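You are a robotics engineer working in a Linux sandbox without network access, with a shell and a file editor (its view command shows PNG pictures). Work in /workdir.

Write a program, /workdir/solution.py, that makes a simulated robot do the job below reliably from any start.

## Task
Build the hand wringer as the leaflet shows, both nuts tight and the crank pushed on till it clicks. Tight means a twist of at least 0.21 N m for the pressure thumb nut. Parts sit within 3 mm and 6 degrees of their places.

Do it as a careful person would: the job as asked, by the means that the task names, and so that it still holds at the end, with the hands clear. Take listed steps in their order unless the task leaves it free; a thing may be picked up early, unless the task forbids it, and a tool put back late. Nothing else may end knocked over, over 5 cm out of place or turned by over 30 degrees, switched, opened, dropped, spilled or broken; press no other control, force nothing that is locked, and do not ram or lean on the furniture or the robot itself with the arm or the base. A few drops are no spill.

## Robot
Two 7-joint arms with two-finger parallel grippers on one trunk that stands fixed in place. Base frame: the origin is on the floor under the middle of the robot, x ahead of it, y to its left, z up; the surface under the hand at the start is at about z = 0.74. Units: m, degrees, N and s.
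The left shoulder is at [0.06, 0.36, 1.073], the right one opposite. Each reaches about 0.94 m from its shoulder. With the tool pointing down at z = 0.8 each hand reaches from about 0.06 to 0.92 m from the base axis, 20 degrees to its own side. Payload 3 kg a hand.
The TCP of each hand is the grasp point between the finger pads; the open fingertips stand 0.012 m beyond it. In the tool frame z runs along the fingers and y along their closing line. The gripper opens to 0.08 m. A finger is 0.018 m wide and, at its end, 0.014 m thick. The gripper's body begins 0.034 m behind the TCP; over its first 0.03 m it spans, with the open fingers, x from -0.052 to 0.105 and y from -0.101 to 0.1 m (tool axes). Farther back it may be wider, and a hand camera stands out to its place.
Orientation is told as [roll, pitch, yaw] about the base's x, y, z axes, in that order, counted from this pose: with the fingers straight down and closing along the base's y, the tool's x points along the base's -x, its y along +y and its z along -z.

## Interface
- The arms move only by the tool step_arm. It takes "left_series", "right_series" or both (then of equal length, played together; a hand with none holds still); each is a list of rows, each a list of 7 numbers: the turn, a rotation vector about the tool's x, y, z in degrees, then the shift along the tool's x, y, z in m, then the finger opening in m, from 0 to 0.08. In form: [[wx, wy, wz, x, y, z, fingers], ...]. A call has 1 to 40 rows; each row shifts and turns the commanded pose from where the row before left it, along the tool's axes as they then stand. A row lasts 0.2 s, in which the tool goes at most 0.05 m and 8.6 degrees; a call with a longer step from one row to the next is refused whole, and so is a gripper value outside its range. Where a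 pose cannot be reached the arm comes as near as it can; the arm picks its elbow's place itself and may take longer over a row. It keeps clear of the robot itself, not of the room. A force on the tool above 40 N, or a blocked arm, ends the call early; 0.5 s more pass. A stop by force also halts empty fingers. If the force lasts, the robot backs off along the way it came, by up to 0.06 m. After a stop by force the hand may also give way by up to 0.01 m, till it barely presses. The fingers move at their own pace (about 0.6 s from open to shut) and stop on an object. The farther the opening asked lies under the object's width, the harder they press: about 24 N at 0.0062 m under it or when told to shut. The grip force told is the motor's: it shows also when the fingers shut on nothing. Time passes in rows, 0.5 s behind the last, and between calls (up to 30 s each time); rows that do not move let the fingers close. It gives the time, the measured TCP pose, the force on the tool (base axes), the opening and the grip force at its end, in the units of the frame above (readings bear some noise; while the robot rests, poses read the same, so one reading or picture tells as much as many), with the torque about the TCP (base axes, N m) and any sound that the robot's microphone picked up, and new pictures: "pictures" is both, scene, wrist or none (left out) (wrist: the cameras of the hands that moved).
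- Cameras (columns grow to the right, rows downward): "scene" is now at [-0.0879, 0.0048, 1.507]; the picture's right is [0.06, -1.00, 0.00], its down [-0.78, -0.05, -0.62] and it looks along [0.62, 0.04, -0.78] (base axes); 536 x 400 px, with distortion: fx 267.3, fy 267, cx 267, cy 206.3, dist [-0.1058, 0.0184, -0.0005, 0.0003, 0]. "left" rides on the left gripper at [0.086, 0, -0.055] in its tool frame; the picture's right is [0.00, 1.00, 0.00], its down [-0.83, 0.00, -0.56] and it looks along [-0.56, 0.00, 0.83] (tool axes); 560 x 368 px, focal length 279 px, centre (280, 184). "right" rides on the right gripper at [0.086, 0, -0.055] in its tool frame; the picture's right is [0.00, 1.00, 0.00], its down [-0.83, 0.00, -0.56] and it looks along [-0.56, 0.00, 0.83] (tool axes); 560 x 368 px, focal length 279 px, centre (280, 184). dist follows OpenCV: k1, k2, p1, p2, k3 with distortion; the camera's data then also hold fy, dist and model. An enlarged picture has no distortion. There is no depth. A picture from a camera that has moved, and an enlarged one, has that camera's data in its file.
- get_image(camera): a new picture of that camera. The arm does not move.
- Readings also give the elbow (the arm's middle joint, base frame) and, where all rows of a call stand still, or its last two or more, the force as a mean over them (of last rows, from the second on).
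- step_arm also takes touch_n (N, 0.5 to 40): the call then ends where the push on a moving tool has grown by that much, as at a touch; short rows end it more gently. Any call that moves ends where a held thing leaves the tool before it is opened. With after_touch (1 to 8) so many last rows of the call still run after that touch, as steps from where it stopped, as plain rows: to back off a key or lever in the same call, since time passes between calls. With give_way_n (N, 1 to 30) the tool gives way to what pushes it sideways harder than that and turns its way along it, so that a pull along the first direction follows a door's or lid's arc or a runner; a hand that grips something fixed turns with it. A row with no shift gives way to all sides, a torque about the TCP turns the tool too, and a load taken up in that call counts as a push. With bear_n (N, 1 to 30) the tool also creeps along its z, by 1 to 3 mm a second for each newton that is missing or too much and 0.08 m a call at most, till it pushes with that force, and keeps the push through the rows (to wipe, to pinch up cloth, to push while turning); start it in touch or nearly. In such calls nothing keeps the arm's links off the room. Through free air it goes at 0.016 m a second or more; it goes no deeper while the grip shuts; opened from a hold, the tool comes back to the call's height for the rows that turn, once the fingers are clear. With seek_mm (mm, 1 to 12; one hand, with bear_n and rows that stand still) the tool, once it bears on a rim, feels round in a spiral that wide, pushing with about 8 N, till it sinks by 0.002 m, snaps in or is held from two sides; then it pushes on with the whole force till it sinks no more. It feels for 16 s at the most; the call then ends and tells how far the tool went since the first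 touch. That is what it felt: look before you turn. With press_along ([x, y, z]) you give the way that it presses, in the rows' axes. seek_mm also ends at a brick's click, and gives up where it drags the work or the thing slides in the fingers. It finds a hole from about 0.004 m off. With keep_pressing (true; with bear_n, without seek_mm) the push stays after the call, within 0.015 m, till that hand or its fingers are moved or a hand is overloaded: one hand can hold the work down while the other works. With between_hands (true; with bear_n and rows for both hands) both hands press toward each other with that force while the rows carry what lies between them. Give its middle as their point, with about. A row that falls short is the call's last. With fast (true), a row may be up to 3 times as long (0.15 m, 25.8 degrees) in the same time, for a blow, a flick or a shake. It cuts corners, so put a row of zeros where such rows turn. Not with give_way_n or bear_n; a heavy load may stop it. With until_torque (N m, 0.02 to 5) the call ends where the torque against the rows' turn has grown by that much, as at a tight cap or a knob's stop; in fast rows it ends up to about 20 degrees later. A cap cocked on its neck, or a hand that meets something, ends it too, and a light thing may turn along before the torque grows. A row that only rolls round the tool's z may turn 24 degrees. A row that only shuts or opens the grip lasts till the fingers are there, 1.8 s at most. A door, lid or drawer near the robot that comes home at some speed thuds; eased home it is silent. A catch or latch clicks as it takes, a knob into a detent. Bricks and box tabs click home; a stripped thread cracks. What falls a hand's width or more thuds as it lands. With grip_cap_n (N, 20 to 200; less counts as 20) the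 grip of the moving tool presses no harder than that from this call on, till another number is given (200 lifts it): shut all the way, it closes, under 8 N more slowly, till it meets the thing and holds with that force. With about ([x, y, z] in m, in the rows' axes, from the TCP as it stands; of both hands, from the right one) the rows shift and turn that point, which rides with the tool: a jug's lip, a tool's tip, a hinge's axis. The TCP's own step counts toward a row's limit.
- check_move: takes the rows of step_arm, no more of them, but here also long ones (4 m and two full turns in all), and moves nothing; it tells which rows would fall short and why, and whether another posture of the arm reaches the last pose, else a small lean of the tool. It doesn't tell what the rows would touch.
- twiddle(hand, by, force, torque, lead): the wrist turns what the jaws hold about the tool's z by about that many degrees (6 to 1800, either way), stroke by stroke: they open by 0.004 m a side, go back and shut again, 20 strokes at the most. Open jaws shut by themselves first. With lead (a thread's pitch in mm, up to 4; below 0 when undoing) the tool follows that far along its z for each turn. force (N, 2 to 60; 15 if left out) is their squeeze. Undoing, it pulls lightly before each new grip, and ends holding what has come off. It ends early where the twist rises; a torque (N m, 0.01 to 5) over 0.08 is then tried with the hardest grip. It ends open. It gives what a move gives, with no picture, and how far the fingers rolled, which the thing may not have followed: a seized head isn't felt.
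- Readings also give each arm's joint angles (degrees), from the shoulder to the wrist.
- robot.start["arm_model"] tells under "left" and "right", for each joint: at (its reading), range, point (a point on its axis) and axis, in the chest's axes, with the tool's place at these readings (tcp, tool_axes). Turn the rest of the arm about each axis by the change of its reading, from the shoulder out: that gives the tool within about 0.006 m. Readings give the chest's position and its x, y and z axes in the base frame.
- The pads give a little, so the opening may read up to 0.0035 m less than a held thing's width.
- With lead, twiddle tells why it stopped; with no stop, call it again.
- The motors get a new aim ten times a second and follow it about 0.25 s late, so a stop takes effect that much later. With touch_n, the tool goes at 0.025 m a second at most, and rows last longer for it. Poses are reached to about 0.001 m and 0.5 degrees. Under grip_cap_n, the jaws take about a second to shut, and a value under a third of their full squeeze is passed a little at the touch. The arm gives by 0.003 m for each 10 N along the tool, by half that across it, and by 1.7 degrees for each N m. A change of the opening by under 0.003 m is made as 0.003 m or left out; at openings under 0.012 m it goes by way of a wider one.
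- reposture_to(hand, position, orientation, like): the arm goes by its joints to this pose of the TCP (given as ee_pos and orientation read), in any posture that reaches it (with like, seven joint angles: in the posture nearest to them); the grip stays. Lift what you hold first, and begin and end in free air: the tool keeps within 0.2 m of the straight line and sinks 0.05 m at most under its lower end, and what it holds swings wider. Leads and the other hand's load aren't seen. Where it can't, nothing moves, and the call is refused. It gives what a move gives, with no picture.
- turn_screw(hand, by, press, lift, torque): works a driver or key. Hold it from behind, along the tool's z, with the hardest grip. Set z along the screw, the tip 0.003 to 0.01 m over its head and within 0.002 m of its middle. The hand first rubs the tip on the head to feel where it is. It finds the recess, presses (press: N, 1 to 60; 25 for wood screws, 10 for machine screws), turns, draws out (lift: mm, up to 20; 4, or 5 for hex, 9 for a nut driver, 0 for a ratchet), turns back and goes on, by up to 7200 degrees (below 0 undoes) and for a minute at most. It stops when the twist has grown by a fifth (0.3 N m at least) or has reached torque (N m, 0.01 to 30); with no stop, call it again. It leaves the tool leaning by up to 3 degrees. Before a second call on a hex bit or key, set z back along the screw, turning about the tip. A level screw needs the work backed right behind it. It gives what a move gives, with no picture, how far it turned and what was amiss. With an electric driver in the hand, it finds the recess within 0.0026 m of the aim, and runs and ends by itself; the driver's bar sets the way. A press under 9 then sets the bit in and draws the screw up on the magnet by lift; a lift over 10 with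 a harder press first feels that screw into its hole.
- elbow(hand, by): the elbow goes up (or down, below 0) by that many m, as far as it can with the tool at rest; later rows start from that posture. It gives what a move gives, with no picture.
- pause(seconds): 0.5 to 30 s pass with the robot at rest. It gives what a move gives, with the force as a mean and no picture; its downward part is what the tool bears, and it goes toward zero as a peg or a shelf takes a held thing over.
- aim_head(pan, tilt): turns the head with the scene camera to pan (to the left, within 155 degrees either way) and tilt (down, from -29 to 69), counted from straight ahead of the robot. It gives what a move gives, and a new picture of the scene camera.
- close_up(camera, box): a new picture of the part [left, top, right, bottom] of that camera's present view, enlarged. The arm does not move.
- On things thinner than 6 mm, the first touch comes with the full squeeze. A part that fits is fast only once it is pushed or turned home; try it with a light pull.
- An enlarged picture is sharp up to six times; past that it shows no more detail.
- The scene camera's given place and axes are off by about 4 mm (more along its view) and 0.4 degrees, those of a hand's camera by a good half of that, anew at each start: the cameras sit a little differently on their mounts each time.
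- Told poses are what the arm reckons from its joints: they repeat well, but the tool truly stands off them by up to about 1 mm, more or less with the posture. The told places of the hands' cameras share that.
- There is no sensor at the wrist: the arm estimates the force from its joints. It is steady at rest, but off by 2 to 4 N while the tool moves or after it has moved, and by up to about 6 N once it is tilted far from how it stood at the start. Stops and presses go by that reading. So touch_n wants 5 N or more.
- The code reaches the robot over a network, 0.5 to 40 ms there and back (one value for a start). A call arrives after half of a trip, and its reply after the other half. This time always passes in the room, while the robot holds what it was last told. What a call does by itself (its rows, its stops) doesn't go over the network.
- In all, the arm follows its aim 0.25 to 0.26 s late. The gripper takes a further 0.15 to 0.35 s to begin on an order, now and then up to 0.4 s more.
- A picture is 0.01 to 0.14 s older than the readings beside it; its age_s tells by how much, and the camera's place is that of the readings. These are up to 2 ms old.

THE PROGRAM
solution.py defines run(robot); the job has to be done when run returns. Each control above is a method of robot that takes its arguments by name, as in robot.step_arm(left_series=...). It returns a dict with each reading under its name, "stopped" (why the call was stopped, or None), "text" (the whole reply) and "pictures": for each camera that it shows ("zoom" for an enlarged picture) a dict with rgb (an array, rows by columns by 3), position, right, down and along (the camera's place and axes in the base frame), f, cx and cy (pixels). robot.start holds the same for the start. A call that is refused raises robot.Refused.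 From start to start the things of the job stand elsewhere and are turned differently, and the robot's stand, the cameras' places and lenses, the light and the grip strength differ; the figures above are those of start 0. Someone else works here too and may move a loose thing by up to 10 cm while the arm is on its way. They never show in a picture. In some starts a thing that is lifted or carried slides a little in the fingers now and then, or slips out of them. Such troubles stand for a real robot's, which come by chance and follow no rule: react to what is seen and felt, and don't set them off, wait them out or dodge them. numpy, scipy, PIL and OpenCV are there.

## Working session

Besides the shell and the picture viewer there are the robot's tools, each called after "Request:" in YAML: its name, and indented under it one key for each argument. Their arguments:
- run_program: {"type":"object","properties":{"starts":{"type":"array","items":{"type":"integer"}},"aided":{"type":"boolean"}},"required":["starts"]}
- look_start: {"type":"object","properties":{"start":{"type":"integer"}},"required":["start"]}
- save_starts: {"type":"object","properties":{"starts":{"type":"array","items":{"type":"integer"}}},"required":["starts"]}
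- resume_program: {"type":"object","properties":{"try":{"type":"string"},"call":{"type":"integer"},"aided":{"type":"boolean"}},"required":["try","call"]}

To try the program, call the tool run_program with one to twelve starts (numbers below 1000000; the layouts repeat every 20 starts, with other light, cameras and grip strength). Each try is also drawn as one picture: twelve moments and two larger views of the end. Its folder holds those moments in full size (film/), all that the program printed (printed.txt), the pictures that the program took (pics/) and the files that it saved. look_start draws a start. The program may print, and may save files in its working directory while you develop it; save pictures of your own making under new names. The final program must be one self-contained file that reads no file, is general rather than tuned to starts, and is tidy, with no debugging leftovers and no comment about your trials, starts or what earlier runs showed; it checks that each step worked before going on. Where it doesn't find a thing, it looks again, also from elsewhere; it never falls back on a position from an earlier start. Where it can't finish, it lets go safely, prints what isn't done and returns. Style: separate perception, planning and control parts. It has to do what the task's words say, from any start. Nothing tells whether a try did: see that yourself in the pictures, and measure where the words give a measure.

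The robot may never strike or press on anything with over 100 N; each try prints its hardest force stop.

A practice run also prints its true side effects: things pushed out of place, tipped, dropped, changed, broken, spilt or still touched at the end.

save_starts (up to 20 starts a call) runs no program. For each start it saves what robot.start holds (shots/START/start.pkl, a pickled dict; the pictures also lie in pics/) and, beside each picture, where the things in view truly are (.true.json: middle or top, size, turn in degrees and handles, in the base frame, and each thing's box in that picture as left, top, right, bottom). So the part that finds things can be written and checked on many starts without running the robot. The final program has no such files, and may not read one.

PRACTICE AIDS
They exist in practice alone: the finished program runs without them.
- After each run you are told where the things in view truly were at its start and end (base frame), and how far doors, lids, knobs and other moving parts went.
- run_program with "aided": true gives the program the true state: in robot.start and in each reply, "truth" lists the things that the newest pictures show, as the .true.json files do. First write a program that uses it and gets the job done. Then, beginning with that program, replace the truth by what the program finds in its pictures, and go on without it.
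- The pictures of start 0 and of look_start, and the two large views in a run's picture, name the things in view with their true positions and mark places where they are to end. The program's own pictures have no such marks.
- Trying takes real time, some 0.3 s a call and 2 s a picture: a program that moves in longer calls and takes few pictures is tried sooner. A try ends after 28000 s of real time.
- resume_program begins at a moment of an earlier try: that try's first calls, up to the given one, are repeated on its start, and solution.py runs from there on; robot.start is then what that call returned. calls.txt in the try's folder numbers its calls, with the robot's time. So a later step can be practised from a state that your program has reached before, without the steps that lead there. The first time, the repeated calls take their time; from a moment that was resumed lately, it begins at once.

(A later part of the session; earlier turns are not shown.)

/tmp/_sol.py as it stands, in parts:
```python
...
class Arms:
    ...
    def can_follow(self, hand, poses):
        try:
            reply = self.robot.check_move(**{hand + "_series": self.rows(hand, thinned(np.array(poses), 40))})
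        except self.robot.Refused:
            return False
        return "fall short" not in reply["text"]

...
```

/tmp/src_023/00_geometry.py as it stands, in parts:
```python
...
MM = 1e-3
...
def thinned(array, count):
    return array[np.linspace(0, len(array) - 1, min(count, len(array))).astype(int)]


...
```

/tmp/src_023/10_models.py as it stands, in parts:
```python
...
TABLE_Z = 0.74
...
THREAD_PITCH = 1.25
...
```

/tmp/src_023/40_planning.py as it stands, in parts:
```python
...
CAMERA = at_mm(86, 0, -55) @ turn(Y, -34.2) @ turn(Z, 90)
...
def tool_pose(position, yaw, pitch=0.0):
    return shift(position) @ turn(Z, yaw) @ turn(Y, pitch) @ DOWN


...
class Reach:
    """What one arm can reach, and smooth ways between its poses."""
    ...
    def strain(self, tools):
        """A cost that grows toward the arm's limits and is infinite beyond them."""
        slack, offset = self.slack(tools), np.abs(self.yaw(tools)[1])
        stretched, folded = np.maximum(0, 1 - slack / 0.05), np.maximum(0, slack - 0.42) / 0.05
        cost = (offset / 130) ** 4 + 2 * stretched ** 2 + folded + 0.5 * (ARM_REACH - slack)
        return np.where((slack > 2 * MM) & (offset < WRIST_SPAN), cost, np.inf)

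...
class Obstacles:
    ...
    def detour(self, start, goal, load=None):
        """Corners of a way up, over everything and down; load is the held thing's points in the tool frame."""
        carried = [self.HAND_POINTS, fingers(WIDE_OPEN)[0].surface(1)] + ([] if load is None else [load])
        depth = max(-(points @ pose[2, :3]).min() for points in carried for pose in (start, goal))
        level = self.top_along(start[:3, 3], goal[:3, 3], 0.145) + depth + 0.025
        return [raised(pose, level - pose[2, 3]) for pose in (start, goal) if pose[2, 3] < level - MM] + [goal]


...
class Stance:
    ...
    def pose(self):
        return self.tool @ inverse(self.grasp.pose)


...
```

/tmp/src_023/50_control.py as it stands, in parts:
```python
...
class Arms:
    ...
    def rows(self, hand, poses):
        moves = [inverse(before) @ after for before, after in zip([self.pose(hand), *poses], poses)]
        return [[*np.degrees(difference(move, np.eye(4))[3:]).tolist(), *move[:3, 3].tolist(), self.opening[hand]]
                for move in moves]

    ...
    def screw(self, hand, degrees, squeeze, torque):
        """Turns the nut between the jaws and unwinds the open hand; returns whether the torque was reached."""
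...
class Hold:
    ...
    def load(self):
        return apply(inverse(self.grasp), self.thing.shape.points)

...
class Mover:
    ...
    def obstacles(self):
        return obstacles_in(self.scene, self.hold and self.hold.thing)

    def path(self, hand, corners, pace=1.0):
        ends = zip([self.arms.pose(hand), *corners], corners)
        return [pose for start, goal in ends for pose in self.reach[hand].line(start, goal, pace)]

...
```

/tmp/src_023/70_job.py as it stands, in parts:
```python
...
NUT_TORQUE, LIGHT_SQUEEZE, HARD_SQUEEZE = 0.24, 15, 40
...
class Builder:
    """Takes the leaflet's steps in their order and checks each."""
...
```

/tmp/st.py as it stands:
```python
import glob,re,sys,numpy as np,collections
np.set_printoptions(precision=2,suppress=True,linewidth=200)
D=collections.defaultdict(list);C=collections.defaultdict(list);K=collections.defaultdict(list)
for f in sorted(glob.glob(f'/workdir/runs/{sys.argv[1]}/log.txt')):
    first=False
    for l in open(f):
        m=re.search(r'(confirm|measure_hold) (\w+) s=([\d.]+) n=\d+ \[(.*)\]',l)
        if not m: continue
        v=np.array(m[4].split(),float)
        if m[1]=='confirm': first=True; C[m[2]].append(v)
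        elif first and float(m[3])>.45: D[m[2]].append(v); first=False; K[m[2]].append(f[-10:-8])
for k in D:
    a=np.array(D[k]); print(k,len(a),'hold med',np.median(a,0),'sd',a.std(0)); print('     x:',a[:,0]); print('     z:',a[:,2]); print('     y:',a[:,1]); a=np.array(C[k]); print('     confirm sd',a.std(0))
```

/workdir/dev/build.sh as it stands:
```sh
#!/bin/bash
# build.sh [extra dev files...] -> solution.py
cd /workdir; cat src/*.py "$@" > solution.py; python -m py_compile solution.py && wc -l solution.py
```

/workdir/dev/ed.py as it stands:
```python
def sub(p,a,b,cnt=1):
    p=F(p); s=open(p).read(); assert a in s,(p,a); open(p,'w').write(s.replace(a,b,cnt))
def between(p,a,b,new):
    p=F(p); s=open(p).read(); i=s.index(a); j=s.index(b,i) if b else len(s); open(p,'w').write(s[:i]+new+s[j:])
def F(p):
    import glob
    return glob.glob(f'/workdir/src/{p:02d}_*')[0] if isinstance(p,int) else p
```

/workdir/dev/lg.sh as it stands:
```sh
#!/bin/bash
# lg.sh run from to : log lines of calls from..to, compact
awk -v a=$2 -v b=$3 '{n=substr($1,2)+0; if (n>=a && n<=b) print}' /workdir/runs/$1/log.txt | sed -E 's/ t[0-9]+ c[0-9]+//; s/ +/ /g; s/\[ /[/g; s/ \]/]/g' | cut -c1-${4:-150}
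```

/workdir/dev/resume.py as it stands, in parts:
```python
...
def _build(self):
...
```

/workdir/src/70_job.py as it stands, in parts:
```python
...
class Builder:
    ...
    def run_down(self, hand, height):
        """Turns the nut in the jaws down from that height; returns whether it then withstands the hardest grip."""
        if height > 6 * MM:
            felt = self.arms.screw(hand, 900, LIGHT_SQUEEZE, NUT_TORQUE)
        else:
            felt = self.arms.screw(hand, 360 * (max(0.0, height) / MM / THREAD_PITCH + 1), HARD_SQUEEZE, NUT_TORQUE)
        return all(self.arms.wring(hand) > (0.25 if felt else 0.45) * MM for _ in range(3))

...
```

```bash
cd /workdir; dev/lg.sh 023_start66 85 330 170 | grep -v -E "find_bed|held|wrist|grip force|creep free"; echo; dev/lg.sh 023_start67 50 135 170 | grep -v -E "find_bed|held|wrist|grip force|creep free"
```

```text
[85] k023 recognise lowbl -> lowbl q=1.10 [619.25 478.03 763.93] d [-1.18 -7.33 -9.94 -100.51 56.92 -7.82] LEAN
[86] WAY advance left pick [0.62 0.48 0.78] yaw 60 lean 6 open 0.038 w 0.018 cost 0.8 end [0.77 0.05 0.8] yaw -91 lean 10 open 0.038 cost 0.8
[89] k024 confirm lowbl s=0.84 n=223 [-0.11 0.08 0.3 0.31 0.02 -0.04]
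[95] k025 measure_hold lowbl s=0.81 n=198 [-0.61 -0.03 -0. -0.22 -0.19 -0.1]
[96] TROUBLE in advance : the lower bearing block left the fingers
[96] recover None
[121] k026 stock topba:1.21 rubbu:1.21 rubbu:1.21 thunu:1.19 topbl:1.18 topbl:1.16 midbl:1.14 redro:1.13 thunu:1.13 dritr:1.12 midbl:1.10 lowbl:1.05 cracr:1.03 crero:0.91
[126] k027 recognise lowbl -> lowbl q=1.07 [594.09 435.42 767.47] d [-0.66 -0.18 -0.53 0.23 0.06 0.03] flat
[127] WAY advance left pick [0.59 0.44 0.79] yaw 50 lean 0 open 0.038 w 0.018 cost 0.4 end [0.77 0.05 0.8] yaw -91 lean 0 open 0.038 cost 0.9
[130] k028 confirm lowbl s=0.84 n=227 [0.22 0.03 -0.09 -0.15 -0.19 -0.14]
[136] k029 measure_hold lowbl s=0.87 n=197 [0.38 -0.21 -0.34 0.19 -0.15 0.01]
[137] TEXT heard: thud
[137] TROUBLE in advance : the lower bearing block left the fingers
[137] recover None
[162] k030 stock rubbu:1.22 topbl:1.19 rubbu:1.18 topbl:1.16 dritr:1.16 midbl:1.16 thunu:1.16 thunu:1.13 midbl:1.12 topba:1.10 cracr:1.07 redro:1.00 crero:0.99 missing ['
[184] k031 stock thunu:1.26 topbl:1.21 dritr:1.19 rubbu:1.19 midbl:1.18 topba:1.18 rubbu:1.18 topbl:1.15 cracr:1.05 redro:1.04 thunu:0.99 midbl:0.99 crero:0.96 missing ['
[206] k032 stock rubbu:1.21 rubbu:1.21 thunu:1.19 topbl:1.18 topbl:1.17 dritr:1.14 midbl:1.13 thunu:1.13 redro:1.12 topba:1.12 midbl:1.11 cracr:1.00 crero:0.94 lowbl:0.64
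[211] k033 recognise lowbl -> rubbu q=0.38 [638. -714.71 767.03] d [-11.63 -8.02 18.13 16.33 89.04 18.59] flat
[211] TROUBLE in advance : the lower bearing block is not where it was seen
[211] recover None
[236] k034 stock rubbu:1.22 rubbu:1.19 topbl:1.19 midbl:1.16 dritr:1.15 topbl:1.15 thunu:1.14 thunu:1.14 midbl:1.11 cracr:1.05 lowbl:1.04 redro:0.99 crero:0.98 missing ['
[242] k035 recognise lowbl -> lowbl q=0.65 [685.5 236.48 779.18] d [-5.05 -10.57 11.18 168.91 -59.09 0.07] LEAN
[246] k036 recognise lowbl -> lowbl q=0.71 [685.33 237.1 779.39] d [-6.74 3.76 11.39 -169.53 59.63 -0.08] LEAN
[250] k037 recognise lowbl -> lowbl q=0.72 [685.58 237.07 779.45] d [-5.12 4.44 11.45 0.28 -0.14 -0.04] LEAN
[250] TROUBLE in advance : the lower bearing block is not where it was seen
[250] recover None
[275] k038 stock thunu:1.26 topbl:1.21 rubbu:1.20 rubbu:1.19 midbl:1.18 topba:1.18 dritr:1.17 topbl:1.15 cracr:1.05 redro:1.05 crero:1.02 midbl:1.01 thunu:1.01 missing ['
[297] k039 stock rubbu:1.21 rubbu:1.21 thunu:1.19 topbl:1.18 topbl:1.15 dritr:1.13 midbl:1.13 topba:1.13 thunu:1.12 midbl:1.11 redro:1.10 cracr:1.01 crero:0.90 missing ['
[319] k040 stock rubbu:1.22 rubbu:1.19 topbl:1.19 topbl:1.18 midbl:1.16 thunu:1.15 dritr:1.13 thunu:1.13 midbl:1.12 cracr:1.07 topba:0.99 crero:0.99 redro:0.96 missing ['
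[319] TROUBLE in advance : no lower bearing block was found
[319] recover None

[54] k014 recognise lowbl -> lowbl q=1.00 [388.57 -211.44 767.57] d [-1.28 0.82 -0.43 0.01 0.12 -0.12] flat
[55] WAY advance left pick [0.39 -0.21 0.79] yaw -183 lean 0 open 0.038 w 0.018 cost 0.4 end [0.47 0.11 0.8] yaw 11 lean 0 open 0.038 cost 0.4
[58] k015 confirm lowbl s=0.79 n=227 [-0.16 0.14 -0.31 0.07 0.05 -0.74]
[64] k016 measure_hold lowbl s=0.88 n=200 [0.73 0.31 -0.83 0.23 -0.25 0.4]
[65] TROUBLE in advance : the lower bearing block left the fingers
[65] recover None
[72] k017 recognise lowbl -> lowbl q=0.91 [341.37 460.23 749.43] d [1.55 1.97 -3.29 -6.97 -15.99 -1.19] LEAN
[72] NOWAY advance
[73] WAY relay left pick [0.34 0.46 0.76] yaw -5 lean 4 open 0.074 w 0.054 cost 2.2 end [0.36 0.16 0.76] yaw -60 lean 10 open 0.074 cost 1.1
[76] k018 confirm lowbl s=0.70 n=246 [-1.57 -0.17 0.05 3.7 5.43 1.06]
[82] k019 measure_hold lowbl s=0.82 n=215 [-0.01 0.31 0.18 -0.05 2.26 -0.05]
[86] creep TOUCH [0.9 -0.38 2.28 -0.14 0.09 -0.03] F [0.5 1.7 0.1] w 0.0533
[94] k020 recognise lowbl -> lowbl q=1.05 [360.9 165.91 747.97] d [0.02 1.32 -1.71 0.27 0.03 0.42] flat
[94] NOWAY advance
[96] cannot follow left [0.35 0.03 0.77]
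[97] cannot follow left [0.35 0.02 0.77]
[98] cannot follow left [0.35 0.03 0.77]
[99] cannot follow left [0.61 0.13 0.77]
[100] cannot follow left [0.35 0.08 0.77]
[101] cannot follow left [0.36 0.08 0.77]
[102] cannot follow left [0.35 0.09 0.77]
[103] cannot follow left [0.35 0.16 0.77]
[104] cannot follow left [0.36 0.15 0.77]
[105] cannot follow left [0.35 0.16 0.77]
[106] cannot follow left [0.75 0.45 0.77]
[107] cannot follow left [0.59 0.16 0.77]
[107] NOWAY relay
[107] TROUBLE in advance : no grasp takes the lower bearing block where it has to go
[107] recover None
[114] k021 recognise lowbl -> lowbl q=1.05 [361.03 165.6 747.83] d [0.13 -0.31 -0.15 -0.02 -0.01 -0.02] flat
[114] NOWAY advance
[116] cannot follow left [0.35 0.03 0.77]
[117] cannot follow left [0.35 0.02 0.77]
[118] cannot follow left [0.35 0.03 0.77]
[119] cannot follow left [0.61 0.13 0.77]
[120] cannot follow left [0.35 0.08 0.77]
[121] cannot follow left [0.36 0.08 0.77]
[122] cannot follow left [0.35 0.09 0.77]
[123] cannot follow left [0.35 0.16 0.77]
[124] cannot follow left [0.36 0.15 0.77]
[125] cannot follow left [0.35 0.16 0.77]
[126] cannot follow left [0.75 0.45 0.77]
[127] cannot follow left [0.59 0.16 0.77]
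[127] NOWAY relay
[127] TROUBLE in advance : no grasp takes the lower bearing block where it has to go
[127] recover None
[134] k022 recognise lowbl -> lowbl q=1.04 [361.04 165.74 747.78] d [0.01 0.14 -0.05 -0.03 0.01 -0.02] flat
[134] NOWAY advance
```

View /workdir/runs/023_start66/film.png

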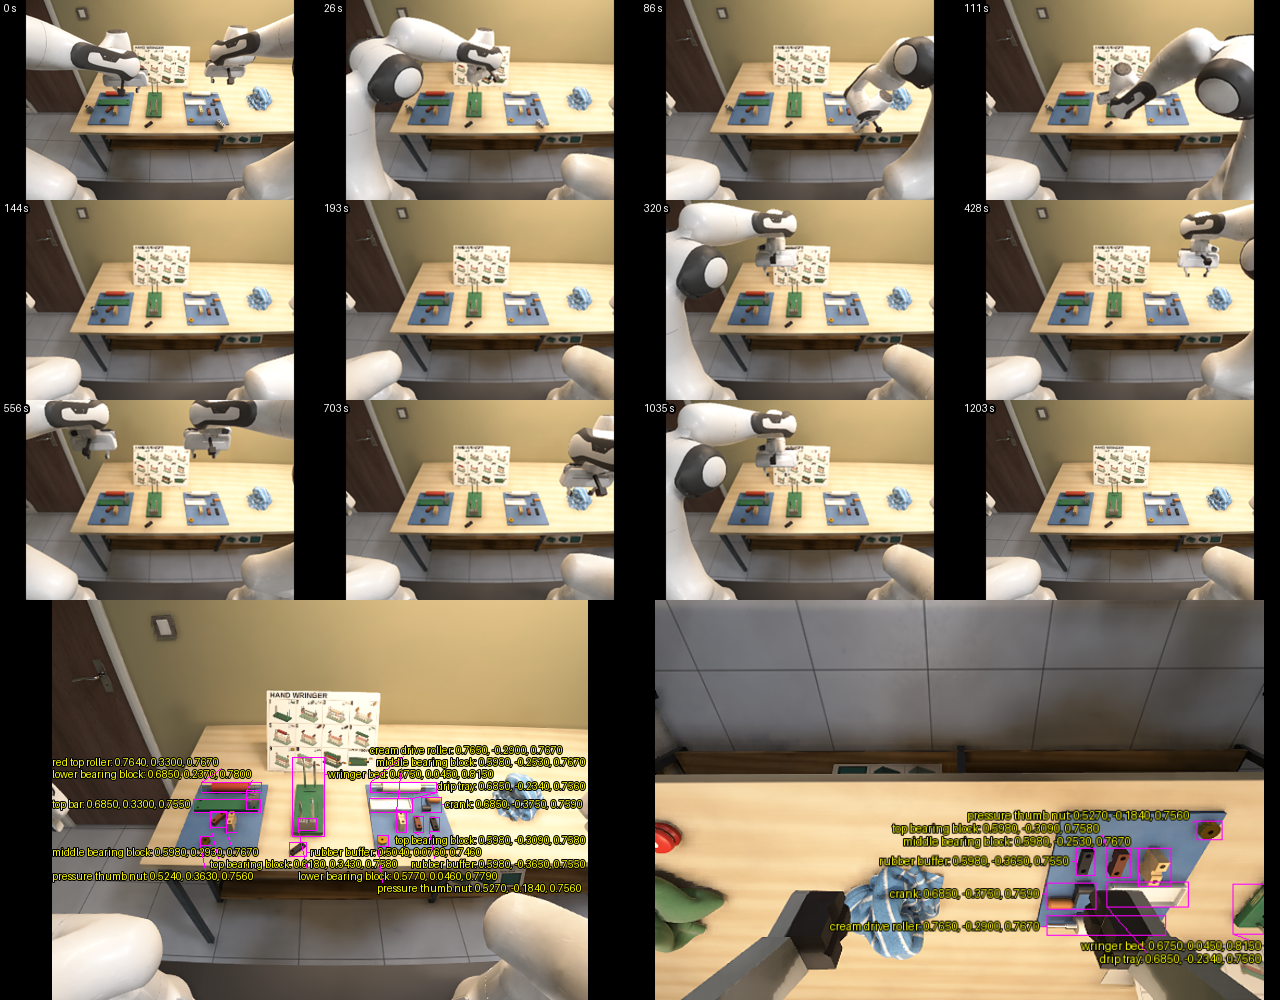

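```bash
cd /workdir; cat dev/st.py dev/mkresume.py; python - <<'E'
import pickle,numpy as np
np.set_printoptions(precision=3,suppress=True)
s=pickle.load(open('shots/0/start.pkl','rb'))
for h in ('left',):
    m=s['arm_model'][h]
    for k,v in m.items(): print(k,np.array(v))
E
ls runs/023_start67/state*; sed -n '95,99p' runs/023_start67/calls.txt | cut -c1-400
```

```text
exec(open('/workdir/dev/lib.py').read())
SH={s.name:s for s in list(KIT)+[LEAFLET]}
def load_state(run, call):
    S=pickle.load(open(f'/workdir/runs/{run}/state{int(call):04d}.pkl','rb')); sc=Scene()
    sc.things=[Thing(SH[n],p,q,f) for n,p,q,f in S['things']]; sc.bed=next(t for t in sc.things if t.shape is BED)
    sc.ground=Ground.__new__(Ground); sc.ground.table=S['ground'][0]; sc.ground.bare=S['ground'][1].astype(np.float32); sc.ground.boards=[Solid(*b) for b in S['ground'][2]]
    seats=[s for st in make_steps() for s in st]
    for seat,i in zip(seats,S['parts']): seat.part=None if i is None else sc.things[i]
    return sc,seats,Planner([0,0,1.0728])
# mkresume.py run_dir call -> dev/resume.py (append to the debug build; resume_program at that call)
import sys, pickle, zlib, base64, numpy as np
s = pickle.load(open(f'/workdir/runs/{sys.argv[1]}/state{int(sys.argv[2]):04d}.pkl', 'rb'))
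st = pickle.load(open('/workdir/shots/0/start.pkl', 'rb'))
s['start'] = {k: v for k, v in st.items() if k in ('arm_model', 'left_joint angles', 'right_joint angles')}
blob = base64.b85encode(zlib.compress(pickle.dumps(s), 9)).decode()
open('/workdir/dev/resume.py', 'w').write(f'''
import base64, zlib
_S = pickle.loads(zlib.decompress(base64.b85decode({blob!r})))
_CALLS[0] = {int(sys.argv[2])}
def _arms_init(self, robot):
    self.robot, self.reading, self.sounds = robot, dict(robot.start), ""
    robot.start = {{**robot.start, **_S['start']}}
    self.opening, self.mount, self.tint = _S['opening'], _S['mount'], _S['tint']
Arms.__init__ = _arms_init
def _build(self):
    shapes = {{s.name: s for s in [*KIT, LEAFLET]}}; sc = self.scene
    sc.things = [Thing(shapes[n], p, q, f) for n, p, q, f in _S['things']]
    sc.bed = next(t for t in sc.things if t.shape is BED)
    sc.ground = Ground.__new__(Ground); sc.ground.table = _S['ground'][0]; sc.ground.bare = _S['ground'][1].astype(np.float32); sc.ground.boards = [Solid(*b) for b in _S['ground'][2]]
    for seat, i, t in zip(self.seats, _S['parts'], _S['tight']):
        seat.part = None if i is None else sc.things[i]
        if t: self.fast.add(seat)
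    for step in self.steps:
        if not all(map(self.is_done, step)): self.complete(step)
Builder.build = _build
''')
print(len(blob))
at [  7.38 -10.32   6.12 140.44   1.46  49.83  12.47]
range [[-164.  164.]
 [ -99.   99.]
 [-164.  164.]
 [   6.  174.]
 [-164.  164.]
 [ -33.  179.]
 [-209.  119.]]
point [[0.06  0.36  0.   ]
 [0.06  0.36  0.   ]
 [0.004 0.367 0.311]
 [0.083 0.348 0.326]
 [0.421 0.271 0.141]
 [0.421 0.271 0.141]
 [0.507 0.252 0.034]]
axis [[ 0.     0.    -1.   ]
 [ 0.129  0.992  0.   ]
 [ 0.178 -0.023 -0.984]
 [ 0.232  0.973  0.019]
 [-0.746  0.165  0.645]
 [ 0.216  0.977 -0.   ]
 [ 0.     0.     1.   ]]
slides [False False False False False False False]
tcp [ 0.507  0.252 -0.066]
tool_axes [[-1. -0.  0.]
 [-0.  1. -0.]
 [-0. -0. -1.]]
runs/023_start67/state0048.pkl
runs/023_start67/state0068.pkl
runs/023_start67/state0088.pkl
runs/023_start67/state0109.pkl
runs/023_start67/state0129.pkl
runs/023_start67/state0149.pkl
runs/023_start67/state0169.pkl
runs/023_start67/state0189.pkl
runs/023_start67/state0209.pkl
runs/023_start67/state0229.pkl
runs/023_start67/state0249.pkl
runs/023_start67/state0269.pkl
runs/023_start67/state0289.pkl
runs/023_start67/state0310.pkl
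runs/023_start67/state0330.pkl
runs/023_start67/state0350.pkl
95 145.6 s step_arm
96 145.6 s check_move
97 145.7 s check_move
98 145.7 s check_move
99 145.9 s check_move
```

```bash
cd /workdir; cat src/10_models.py | sed -n 1,300p
```

```text
# ---------------------------------------------------------------- models (tables in mm)

TABLE_Z = 0.74
BOARD_THICKNESS = 9 * MM
BED_TOP = 20
ROD_X, ROD_Y, TALL_ROD, SHORT_ROD = 98, 18, 149, 136
HOLE = 4.6
DRIVE_AXIS = 57.5
CRANK_THROW = 43
HUB = at_mm(y=-CRANK_THROW)
THREAD_PITCH = 1.25

# Colours are (log r/g, log g/b, log brightness) relative to the wood: mean, then spread.
WOOD = ((0.0, 0.0, 0.0), (0.04, 0.065, 0.35))
BLUE = ((-0.5, -0.58, -0.5), (0.17, 0.14, 0.5))
GREEN = ((-0.65, 0.11, -0.75), (0.25, 0.14, 0.6))
GREY = ((-0.08, -0.16, -0.4), (0.07, 0.08, 0.5))
TAN = ((0.07, 0.14, -0.1), (0.07, 0.1, 0.45))
BROWN = ((0.37, 0.06, -0.9), (0.15, 0.15, 0.5))
BLACK = ((-0.09, -0.19, -1.45), (0.1, 0.11, 0.45))
BRASS = ((0.2, 0.95, -0.7), (0.13, 0.3, 0.7))
RED = ((0.8, 0.08, -0.75), (0.2, 0.15, 0.5))
WHITE = ((-0.09, -0.17, 0.25), (0.06, 0.07, 0.3))
CREAM = ((-0.08, -0.09, 0.2), (0.06, 0.06, 0.35))
ORANGE = ((0.34, 0.36, -0.4), (0.12, 0.17, 0.5))
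PAPER = ((-0.07, -0.14, 0.1), (0.06, 0.07, 0.35))


def polyline(corners, spacing):
    """Points and tangents along the corners."""
    corners = np.array(corners, float)
    along = np.r_[0, np.cumsum(np.linalg.norm(np.diff(corners, axis=0), axis=1))]
    marks = steps(0, along[-1], spacing)
    points = np.stack([np.interp(marks, along, column) for column in corners.T], 1)
    return np.c_[(points[1:] + points[:-1]) / 2 * MM, unit(np.diff(points, axis=0))]


def arc(centre, first, second, radius, spacing, span=360):
    """Points and tangents on a circle that sets out from axis first toward axis second."""
    count = max(6, round(np.radians(span) * radius / spacing))
    turns = np.radians(span) * (np.arange(count)[:, None] + 0.5) / count
    points = np.array(centre) + radius * (np.cos(turns) * first + np.sin(turns) * second)
    return np.c_[points * MM, np.cos(turns) * second - np.sin(turns) * first]


def box_edges(x, y, z, spacing):
    corners = grid(x, y, z)
    return [polyline([a, b], spacing) for a, b in itertools.combinations(corners, 2) if np.sum(a != b) == 1]


@dataclass(eq=False)
class Shape:
    """A kind of thing. Its first solid is the one that bears its colour."""
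    name: str
    colour: tuple
    solids: list
    edges: list
    spacing: float
    rests: list = field(default_factory=lambda: [np.eye(4)])
    twins: list = field(default_factory=lambda: [np.eye(4), turn(Z, 180)])
    axis: np.ndarray = None
    stand: float = 0.0

    def __post_init__(self):
        self.edges = np.vstack(self.edges)
        self.points = np.vstack([solid.surface(max(6, 2 * self.spacing) * MM) for solid in self.solids])
        self.size = float(np.ptp(self.points, axis=0).max())
        self.hull = self.solids[0].surface(self.size / 3)

    def resting(self, rest, yaw, x, y, level):
        """The pose in which it lies on a level surface."""
        pose = turn(Z, yaw) @ rest
        return moved_to(pose, [x, y, level + self.stand - apply(pose, self.points)[:, 2].min()])

    def outline(self, pose, eye):
        """Points and tangents of the edges that show from the eye."""
        seen_from = apply(inverse(pose), eye)
        edges = np.vstack([self.edges] + [s.flanks(seen_from, self.spacing * MM) for s in self.solids if s.round])
        for solid in self.solids:
            edges = edges[~solid.hides(edges[:, :3], seen_from)]
        return apply(pose, edges[:, :3]), edges[:, 3:] @ pose[:3, :3].T

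    def nearest_twin(self, pose, reference):
        """Of the poses in which it looks the same, the one turned least from the reference."""
        poses = [pose @ twin for twin in self.twins]
        if self.axis is not None:
            poses = [p @ turn(self.axis, np.degrees(difference(inverse(p) @ reference, np.eye(4))[3:] @ self.axis))
                     for p in poses]
        return min(poses, key=lambda p: angle(p, reference))

    @cached_property
    def attitudes(self):
        """All the different ways of lying on the table: pairs of a rest and a yaw."""
        step = 12 if self.size < 0.1 else 5
        result = []
        for rest in self.rests:
            span = next(yaw for yaw in (step, 180, 360) if self.looks_alike(turn(Z, yaw) @ rest, rest))
            result += [(rest, yaw) for yaw in range(0, span, step)]
        return result

    def equivalents(self, pose):
        """Poses in which it looks the same, a round thing spun in steps from where its y axis is level."""
        poses = [pose @ twin for twin in self.twins]
        if self.axis is None:
            return poses
        return [p @ turn(self.axis, heading(np.array([p[2, :3] @ np.cross(self.axis, Y), -p[2, 1]])) + spin)
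                for p in poses for spin in range(0, 360, 15)]

    def tumbles(self, pose):
        """The quarter turns that would bring it the right way up."""
        return round(1 - max(twin[2, 2] for twin in self.equivalents(pose)))

    def looks_alike(self, pose, other, within=1.0):
        return angle(self.nearest_twin(pose, other), other) < within


FLIPS = [np.eye(4), turn(Z, 180), turn(X, 180), turn(Y, 180)]


def make_block(name, colour, thickness, height, grooves):
    """A block with x across its thickness; grooves lists its grooved faces (+1 top, -1 bottom)."""
    half, top, edges = thickness / 2, height / 2, []
    for face in (-1, 1):
        z, gap = face * top, 7.3 if face in grooves else 0
        for side in (-1, 1):
            edges += [polyline([(-half, side * 27, z), (half, side * 27, z)], 1.5),
                      polyline([(face * half, side * 27, -top), (face * half, side * 27, top)], 1.5),
                      arc((0, side * ROD_Y, z), X, Y, HOLE, 1.2)]
            edges += [polyline([(x, side * gap, z), (x, side * 27, z)], 1.5) for x in (-half, half)]
            if gap:
                edges += [polyline([(-half, side * gap, z), (half, side * gap, z)], 3),
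                          arc((side * half, 0, z), Y, -face * Z, 6, 1.5, 180)]
    either_way_up = len(grooves) != 1
    rests = [np.eye(4), turn(Y, 90), turn(X, 90)] + ([] if either_way_up else [turn(X, 180)])
    return Shape(name, colour, [box((-half, half), (-27, 27), (-top, top))], edges, 1.5, rests,
                 FLIPS if either_way_up else FLIPS[:2])


def make_roller(name, colour, long_end):
    """A roller along x, its longer shaft toward +x."""
    solids = [cylinder((-66, 0, 0), (66, 0, 0), 18)]
    edges = []
    for side, end in ((-1, 109), (1, long_end)):
        solids += [cylinder((side * 66, 0, 0), (side * 88, 0, 0), 8),
                   cylinder((side * 88, 0, 0), (side * (end - 0.5), 0, 0), 4.9)]
        edges += [arc((side * x, 0, 0), Y, Z, r, 1.0) for x, r in ((67.8, 16.8), (88, 7.9), (end - 0.2, 4.2))]
    return Shape(name, colour, solids, edges, 3, twins=FLIPS[:2 if long_end == 109 else 1], axis=X)


def make_bed():
    """The bed, with its origin on the table under its middle and the tall rods at (+, +) and (-, -)."""
    slab = (-114.6, 114.6), (-49.6, 49.6), (4.8, 19.1)
    solids, edges = [box(*slab)], box_edges(*slab, 3)
    for x, y in grid((-ROD_X, ROD_X), (-ROD_Y, ROD_Y)):
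        top, tip, taper = (TALL_ROD, 3, 1) if x * y > 0 else (SHORT_ROD, 2, 5)
        solids.append(cylinder((x, y, BED_TOP), (x, y, top - taper), 3.9))
        edges.append(arc((x, y, top + 0.2), X, Y, tip, 1.0))
    return Shape("bed", GREEN, solids, edges, 3, stand=4.8 * MM)


def make_tray():
    edges = []
    for side in (-1, 1):
        for inset, z in ((0.2, 7.3), (0.2, -4.5)):
            edges += [polyline([(-63, side * (28 - inset), z), (63, side * (28 - inset), z)], 3),
                      polyline([(side * (70 - inset), -21, z), (side * (70 - inset), 21, z)], 1.0)]
    return Shape("drip tray", WHITE, [box((-69.8, 69.8), (-27.8, 27.8), (-4.5, 7.3))], edges, 3, stand=3 * MM)


def make_bar():
    slab = (-111.8, 111.8), (-26.9, 26.9), (-5.9, 5.9)
    holes = [arc(centre, X, Y, HOLE, 1.0) for centre in grid((-ROD_X, ROD_X), (-ROD_Y, ROD_Y), (-6, 6))]
    return Shape("top bar", GREEN, [box(*slab)], box_edges(*slab, 3) + holes, 3, twins=FLIPS)


def make_nut():
    """A knurled disc with a boss under it."""
    solids = [cylinder((0, 0, -3), (0, 0, 7), 14.9), cylinder((0, 0, -7), (0, 0, -3), 8.6)]
    edges = [arc((0, 0, z), X, Y, r, gap) for r, z, gap in
             ((4.3, 7, 0.5), (14.9, 7, 1), (14.9, -3, 1), (8.6, -7, 1), (4.3, -7, 0.5))]
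    return Shape("thumb nut", BRASS, solids, edges, 1.0, [np.eye(4), turn(X, 90), turn(X, 180)], [np.eye(4)], Z)


def make_crank():
    """The crank, with its origin in the middle of the handle and the hub's mouth toward -x."""
    hub = -CRANK_THROW
    solids = [cylinder((-18.5, 0, 0), (18.5, 0, 0), 10.5), cylinder((-53.5, hub, 0), (-23.9, hub, 0), 10.4),
              box((-29.3, -23.9), (hub, 0), (-6.5, 6.5)), cylinder((-29.3, 0, 0), (-23.9, 0, 0), 8)]
    edges = [arc((x, y, 0), Y, Z, r, 1.2) for x, y, r in
             ((-53.5, hub, 10.4), (-53.5, hub, 5.4), (-23.9, hub, 10.4), (-29.3, 0, 8), (-18.5, 0, 10.5), (18.5, 0, 10.5))]
    edges += [polyline([(x, hub + 9, z), (x, -6, z)], 1.5) for x, z in grid((-29.3, -23.9), (-6.5, 6.5))]
    return Shape("crank", ORANGE, solids, edges, 1.5, [np.eye(4), turn(X, 180)], [np.eye(4)])


def make_leaflet():
    """The leaning card, its origin at the middle of its foot; it faces -x."""
    lean, ranges = turn(Y, 32), ((0, 2), (-211, 211), (0, 322))
    edges = np.vstack(box_edges(*ranges, 5))
    edges = np.c_[apply(lean, edges[:, :3]), edges[:, 3:] @ lean[:3, :3].T]
    return Shape("leaflet", PAPER, [box(*ranges).placed(lean)], [edges], 5, twins=[np.eye(4)])


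BED, TRAY, BAR, NUT, CRANK = make_bed(), make_tray(), make_bar(), make_nut(), make_crank()
LEAFLET = make_leaflet()
LOWER = make_block("lower bearing block", GREY, 17.8, 38, (1,))
MIDDLE = make_block("middle bearing block", TAN, 18, 36, (-1, 1))
UPPER = make_block("top bearing block", BROWN, 18, 18, (-1,))
BUFFER = make_block("rubber buffer", BLACK, 17.9, 12, ())
SQUEEZED = {BUFFER: make_block("rubber buffer", BLACK, 17.3, 12, ())}
DRIVE_ROLLER = make_roller("cream drive roller", CREAM, 125)
TOP_ROLLER = make_roller("red top roller", RED, 109)
BLOCKS = (LOWER, MIDDLE, UPPER, BUFFER)
ROLLERS = (DRIVE_ROLLER, TOP_ROLLER)
KIT = {BED: 1, BAR: 1, TOP_ROLLER: 1, NUT: 2, CRANK: 1, UPPER: 2, BUFFER: 2, TRAY: 1, DRIVE_ROLLER: 1, MIDDLE: 2, LOWER: 2}

# The hand in its tool frame.
HAND_BODY = [box((-21, 21), (-102, 102), (-52, -34)), box((-26, 30), (-104, 104), (-106, -52)),
             box((-52, -26), (-45, 45), (-94, -54)), box((72, 112), (-15, 15), (-88, -48)),
             box((30, 72), (-7, 7), (-100, -70)), box((-25, 25), (-95, 95), (-165, -106)),
             cylinder((0, 0, -165), (0, 0, -106), 45), cylinder((0, 0, -300), (0, 0, -165), 55)]
HAND_PROFILE = np.array([(112, -48), (21, -34), (-21, -34), (-52, -54)]) * MM


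def fingers(opening):
    inner = opening / MM / 2
    return [box((-half, half), (side * (inner + near), side * (inner + far)), z) for side in (-1, 1)
            for half, near, far, z in ((9, 0, 14.5, (-6, 12)), (10, 3, 19, (-16, -6)), (11, 10, 26, (-34, -16)))]


@dataclass(eq=False)
class Thing:
    """One thing on the table, where it was last seen. It is fixed once it is in its place."""
    shape: Shape
    pose: np.ndarray
    quality: float = 0.0
    fixed: bool = False

    def solids(self):
        return [solid.placed(self.pose) for solid in self.shape.solids]

    def points(self):
        return apply(self.pose, self.shape.points)


def standing(bed):
    """The bed's pose with any measured tilt and height taken out."""
    return shift([*bed[:2, 3], TABLE_Z]) @ turn(Z, heading(bed[:3, 0]))


def solids_of(things):
    return [solid for thing in things for solid in thing.solids()]


@dataclass(eq=False)
class Seat:
    """A part's place in the bed's frame. Along the way out, it is free from lead on and caught below catch."""
    shape: Shape
    pose: np.ndarray
    lead: float
    catch: float
    way_out: np.ndarray = field(default_factory=lambda: Z)
    part: Thing = None

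    def accepts(self, offset):
        near = np.linalg.norm(offset[:3]) < (3 if self.shape is TRAY else 2.6) * MM
        return near and np.linalg.norm(offset[3:]) < np.radians(5) and not self.is_propped(offset)

    def is_propped(self, offset):
        """Whether a roller's shoulder holds the part up: the roller itself, or a block on it."""
        return self.shape in (*ROLLERS, MIDDLE, UPPER) and 1.4 * MM < offset[2] < 10 * MM

    def perches(self):
        """The offsets at which the part may have come to rest, home first."""
        propped = [at_mm(-side * 1.2, 0, 2.3) @ turn(Y, side * 1.3) for side in (-1, 1) if self.shape in ROLLERS]
        return [shift(height * Z) for height in np.arange(0, self.lead + 0.01, 0.01)] + propped

    def poses(self, bed):
        if self.shape is CRANK:
            return [bed @ self.pose @ HUB @ turn(X, spin) @ inverse(HUB) for spin in (0, 180)]
        return self.shape.equivalents(bed @ self.pose)


def make_steps():
    """The seats in the leaflet's order, those of one kind together; the crank's end of the bed is +x."""
    def blocks(shape, bottom):
        height = shape.solids[0].half[2] / MM
        return [Seat(shape, at_mm(end * ROD_X, 0, bottom + height), (TALL_ROD - bottom) * MM,
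                     (SHORT_ROD - 8 - bottom) * MM) for end in (-1, 1)]

    def long_part(shape, height, lead, catch):
        return [Seat(shape, at_mm(z=height), lead * MM, catch * MM)]

    nuts = [Seat(NUT, at_mm(end * ROD_X, end * ROD_Y, 143), 13 * MM, 10.5 * MM) for end in (-1, 1)]
    crank = [Seat(CRANK, at_mm(108 + 53.5, CRANK_THROW, DRIVE_AXIS), 17 * MM, 10 * MM, X)]
    return [blocks(LOWER, BED_TOP), long_part(TRAY, BED_TOP + 7.5, 4, 2.5), long_part(DRIVE_ROLLER, DRIVE_AXIS, 9, 2.5),
            blocks(MIDDLE, 58), long_part(TOP_ROLLER, 94, 9, 2.5), blocks(UPPER, 94), blocks(BUFFER, 112),
            long_part(BAR, 130, TALL_ROD - 124, 5), nuts, crank]
```

```bash
cd /workdir; python - <<'E'
exec(open('dev/ed.py').read())
sub(70,'''self.arms.screw(hand, 360 * (max(0.0, height) / MM / THREAD_PITCH + 1), HARD_SQUEEZE, NUT_TORQUE)''','''self.arms.screw(hand, 360 * min(5, max(0.0, height) / MM / THREAD_PITCH + 1), HARD_SQUEEZE, NUT_TORQUE)''')
E
python dev/mkresume.py 023_start67 88
cat > dev/e_reach.py <<'E'

def _build2(self):
    steps_, self.steps = self.steps, []
    _build(self)
    rng = np.random.default_rng(0); out = []
    hand = 'left'; R = self.planner.reach[hand]; ob = self.mover.obstacles()
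    while len(out) < 700:
        pos = [rng.uniform(0.28, 0.85), rng.uniform(-0.4, 0.6), 0.765]
        pitch = rng.choice([rng.uniform(25, 58), -rng.uniform(15, 38)], p=[0.6, 0.4]) * SG
        tool = tool_pose(pos, rng.uniform(-180, 180), pitch)
        hover = tool.copy(); hover[2, 3] = TABLE_Z + 0.2
        if max(R.strain(tool), R.strain(hover)) == np.inf: continue
        poses = self.mover.path(hand, ob.detour(self.arms.pose(hand), tool), 3)
        try: text = self.arms.robot.check_move(left_series=self.arms.rows(hand, thinned(np.array(poses), 40)))['text']
        except self.arms.robot.Refused as e: text = 'REFUSED ' + str(e)
        out.append((tool, len(poses), text))
    pickle.dump(out, open('reach.pkl', 'wb'))
SG = 1 if (tool_pose([0, 0, 0], 0, 30) @ CAMERA)[2, 3] > (tool_pose([0, 0, 0], 0, -30) @ CAMERA)[2, 3] else -1
Builder.build = _build2
E
dev/build.sh dev/dbg.py dev/resume.py dev/e_reach.py
```

```text
49013
2480 solution.py
```

Request:
resume_program:
  try: "023_start67"
  call: 88

```text
start 67: the program ran to its end; ended at 159 s after 703 calls; force stops 0; side effects: none; picture: runs/024_start67/film.png
truly, at the start (base frame, m): wringer bed middle [0.493, 0.019, 0.815], turned 101.0 degrees; lower bearing block middle [0.339, 0.46, 0.749], turned -163.0 degrees; middle bearing block middle [0.457, 0.329, 0.767], turned -94.0 degrees; top bearing block middle [0.479, 0.384, 0.758], turned -129.0 degrees; rubber buffer middle [0.382, 0.313, 0.755], turned 17.0 degrees; lower bearing block middle [0.389, -0.212, 0.768], turned -94.0 degrees; middle bearing block middle [0.448, -0.253, 0.767], turned -90.0 degrees; top bearing block middle [0.438, -0.33, 0.758], turned 95.0 degrees; rubber buffer middle [0.448, -0.365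, 0.755], turned -90.0 degrees; drip tray middle [0.535, -0.234, 0.756], turned -90.0 degrees; cream drive roller middle [0.615, -0.29, 0.767], turned 0.0 degrees; red top roller middle [0.625, 0.356, 0.767], turned -4.0 degrees; top bar middle [0.546, 0.361, 0.755], turned -94.0 degrees; pressure thumb nut middle [0.368, -0.055, 0.747], turned -104.0 degrees; pressure thumb nut middle [0.427, -0.413, 0.756], turned 127.0 degrees; crank middle [0.535, -0.375, 0.759], turned 67.0 degrees
truly, at the end (base frame, m): wringer bed middle [0.493, 0.019, 0.815], turned 101.0 degrees; lower bearing block middle [0.361, 0.165, 0.749], turned -60.0 degrees; middle bearing block middle [0.457, 0.329, 0.767], turned -94.0 degrees; top bearing block middle [0.479, 0.384, 0.758], turned -129.0 degrees; rubber buffer middle [0.382, 0.313, 0.755], turned 17.0 degrees; lower bearing block middle [0.389, -0.213, 0.768], turned -94.0 degrees; middle bearing block middle [0.448, -0.253, 0.767], turned -90.0 degrees; top bearing block middle [0.438, -0.33, 0.758], turned 95.0 degrees; rubber buffer middle [0.448, -0.365, 0.755], turned -90.0 degrees; drip tray middle [0.535, -0.234, 0.756], turned -90.0 degrees; cream drive roller middle [0.615, -0.29, 0.767], turned 0.0 degrees; red top roller middle [0.625, 0.356, 0.767], turned -4.0 degrees; top bar middle [0.546, 0.361, 0.755], turned -94.0 degrees; pressure thumb nut middle [0.368, -0.055, 0.747], turned -104.0 degrees; pressure thumb nut middle [0.427, -0.413, 0.756], turned 127.0 degrees; crank middle [0.535, -0.375, 0.759], turned 67.0 degrees
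cpu 5 MB 105 misses 0 troubles 0
```

```bash
cd /workdir; cat > /tmp/r.py <<'E'
exec(open('dev/lib.py').read())
import re,collections
out=pickle.load(open('runs/024_start67/reach.pkl','rb'))
R=Reach('left',[0,0,1.0728])
c=collections.Counter()
bad=[o for o in out if 'fall short' in o[2] or 'REFUSED' in o[2]]
print(len(bad),len(out))
for t,n,x in bad[:6]: print(n,x[:600],'\n')
print(out[0][2])
for t,n,x in bad: c[re.sub(r'[-\d.]+','N',x)[:260]]+=1
for k,v in c.most_common(12): print(v,k)
E
python /tmp/r.py
```

```text
39 700
14 left hand would fall short: row 11, 12 (row 11: the arm would meet the robot's body; short by 0.002 m and 7.0 degrees; another posture of the arm reaches the last pose) 

12 left hand would fall short: row 6, 7, 8, 9, 10, 11, 12 (row 6: joint 4 at its end (1 is at the shoulder); short by 0.016 m and 9.0 degrees; another posture of the arm reaches the last pose) 

13 left hand would fall short: row 8, 9, 10, 11 (row 8: joint 2, 4 at its end (1 is at the shoulder); short by 0.064 m and 23.0 degrees; another posture of the arm reaches the last pose) 

14 left hand would fall short: row 8, 9, 10, 11, 12, 13, 14 (row 8: the arm would meet the robot's body; short by 0.033 m and 18.0 degrees; another posture of the arm reaches the last pose) 

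13 left hand would fall short: row 8, 9, 10, 11, 12, 13 (row 8: the arm would meet the other arm; short by 0.051 m and 13.0 degrees; no clear posture reaches the last pose from here; it does with the tool turned by [-10.0, 8.0, -8.0] degrees about the base axes) 

16 left hand would fall short: row 12, 13, 14, 15, 16 (row 12: joint 4 at its end (1 is at the shoulder); short by 0.007 m and 7.0 degrees; another posture of the arm reaches the last pose) 

every row is in reach
5 left hand would fall short: row N, N, N, N, N, N (row N: the arm would meet the robot's body; short by N m and N degrees; another posture of the arm reaches the last pose)
4 left hand would fall short: row N, N, N, N, N, N (row N: joint N at its end (N is at the shoulder); short by N m and N degrees; another posture of the arm reaches the last pose)
3 left hand would fall short: row N, N, N, N, N (row N: joint N at its end (N is at the shoulder); short by N m and N degrees; another posture of the arm reaches the last pose)
3 left hand would fall short: row N, N (row N: joint N, N at its end (N is at the shoulder); short by N m and N degrees; another posture of the arm reaches the last pose)
2 left hand would fall short: row N, N (row N: the arm would meet the robot's body; short by N m and N degrees; another posture of the arm reaches the last pose)
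2 left hand would fall short: row N, N, N, N, N, N (row N: the arm would meet the other arm; short by N m and N degrees; no clear posture reaches the last pose from here; it does with the tool turned by [N, N, N] degrees about the base axes)
2 left hand would fall short: row N, N, N, N, N, N, N (row N: the arm would meet the robot's body; short by N m and N degrees; no clear posture reaches the last pose from here; it does with the tool turned by [N, N, N] degrees about the base axes)
2 left hand would fall short: row N, N, N, N, N, N, N (row N: joint N, N at its end (N is at the shoulder); short by N m and N degrees; another posture of the arm reaches the last pose)
2 left hand would fall short: row N, N, N (row N: joint N at its end (N is at the shoulder); short by N m and N degrees; another posture of the arm reaches the last pose)
1 left hand would fall short: row N, N, N, N, N, N, N (row N: joint N at its end (N is at the shoulder); short by N m and N degrees; another posture of the arm reaches the last pose)
1 left hand would fall short: row N, N, N, N (row N: joint N, N at its end (N is at the shoulder); short by N m and N degrees; another posture of the arm reaches the last pose)
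1 left hand would fall short: row N, N, N, N, N, N, N (row N: the arm would meet the robot's body; short by N m and N degrees; another posture of the arm reaches the last pose)
```

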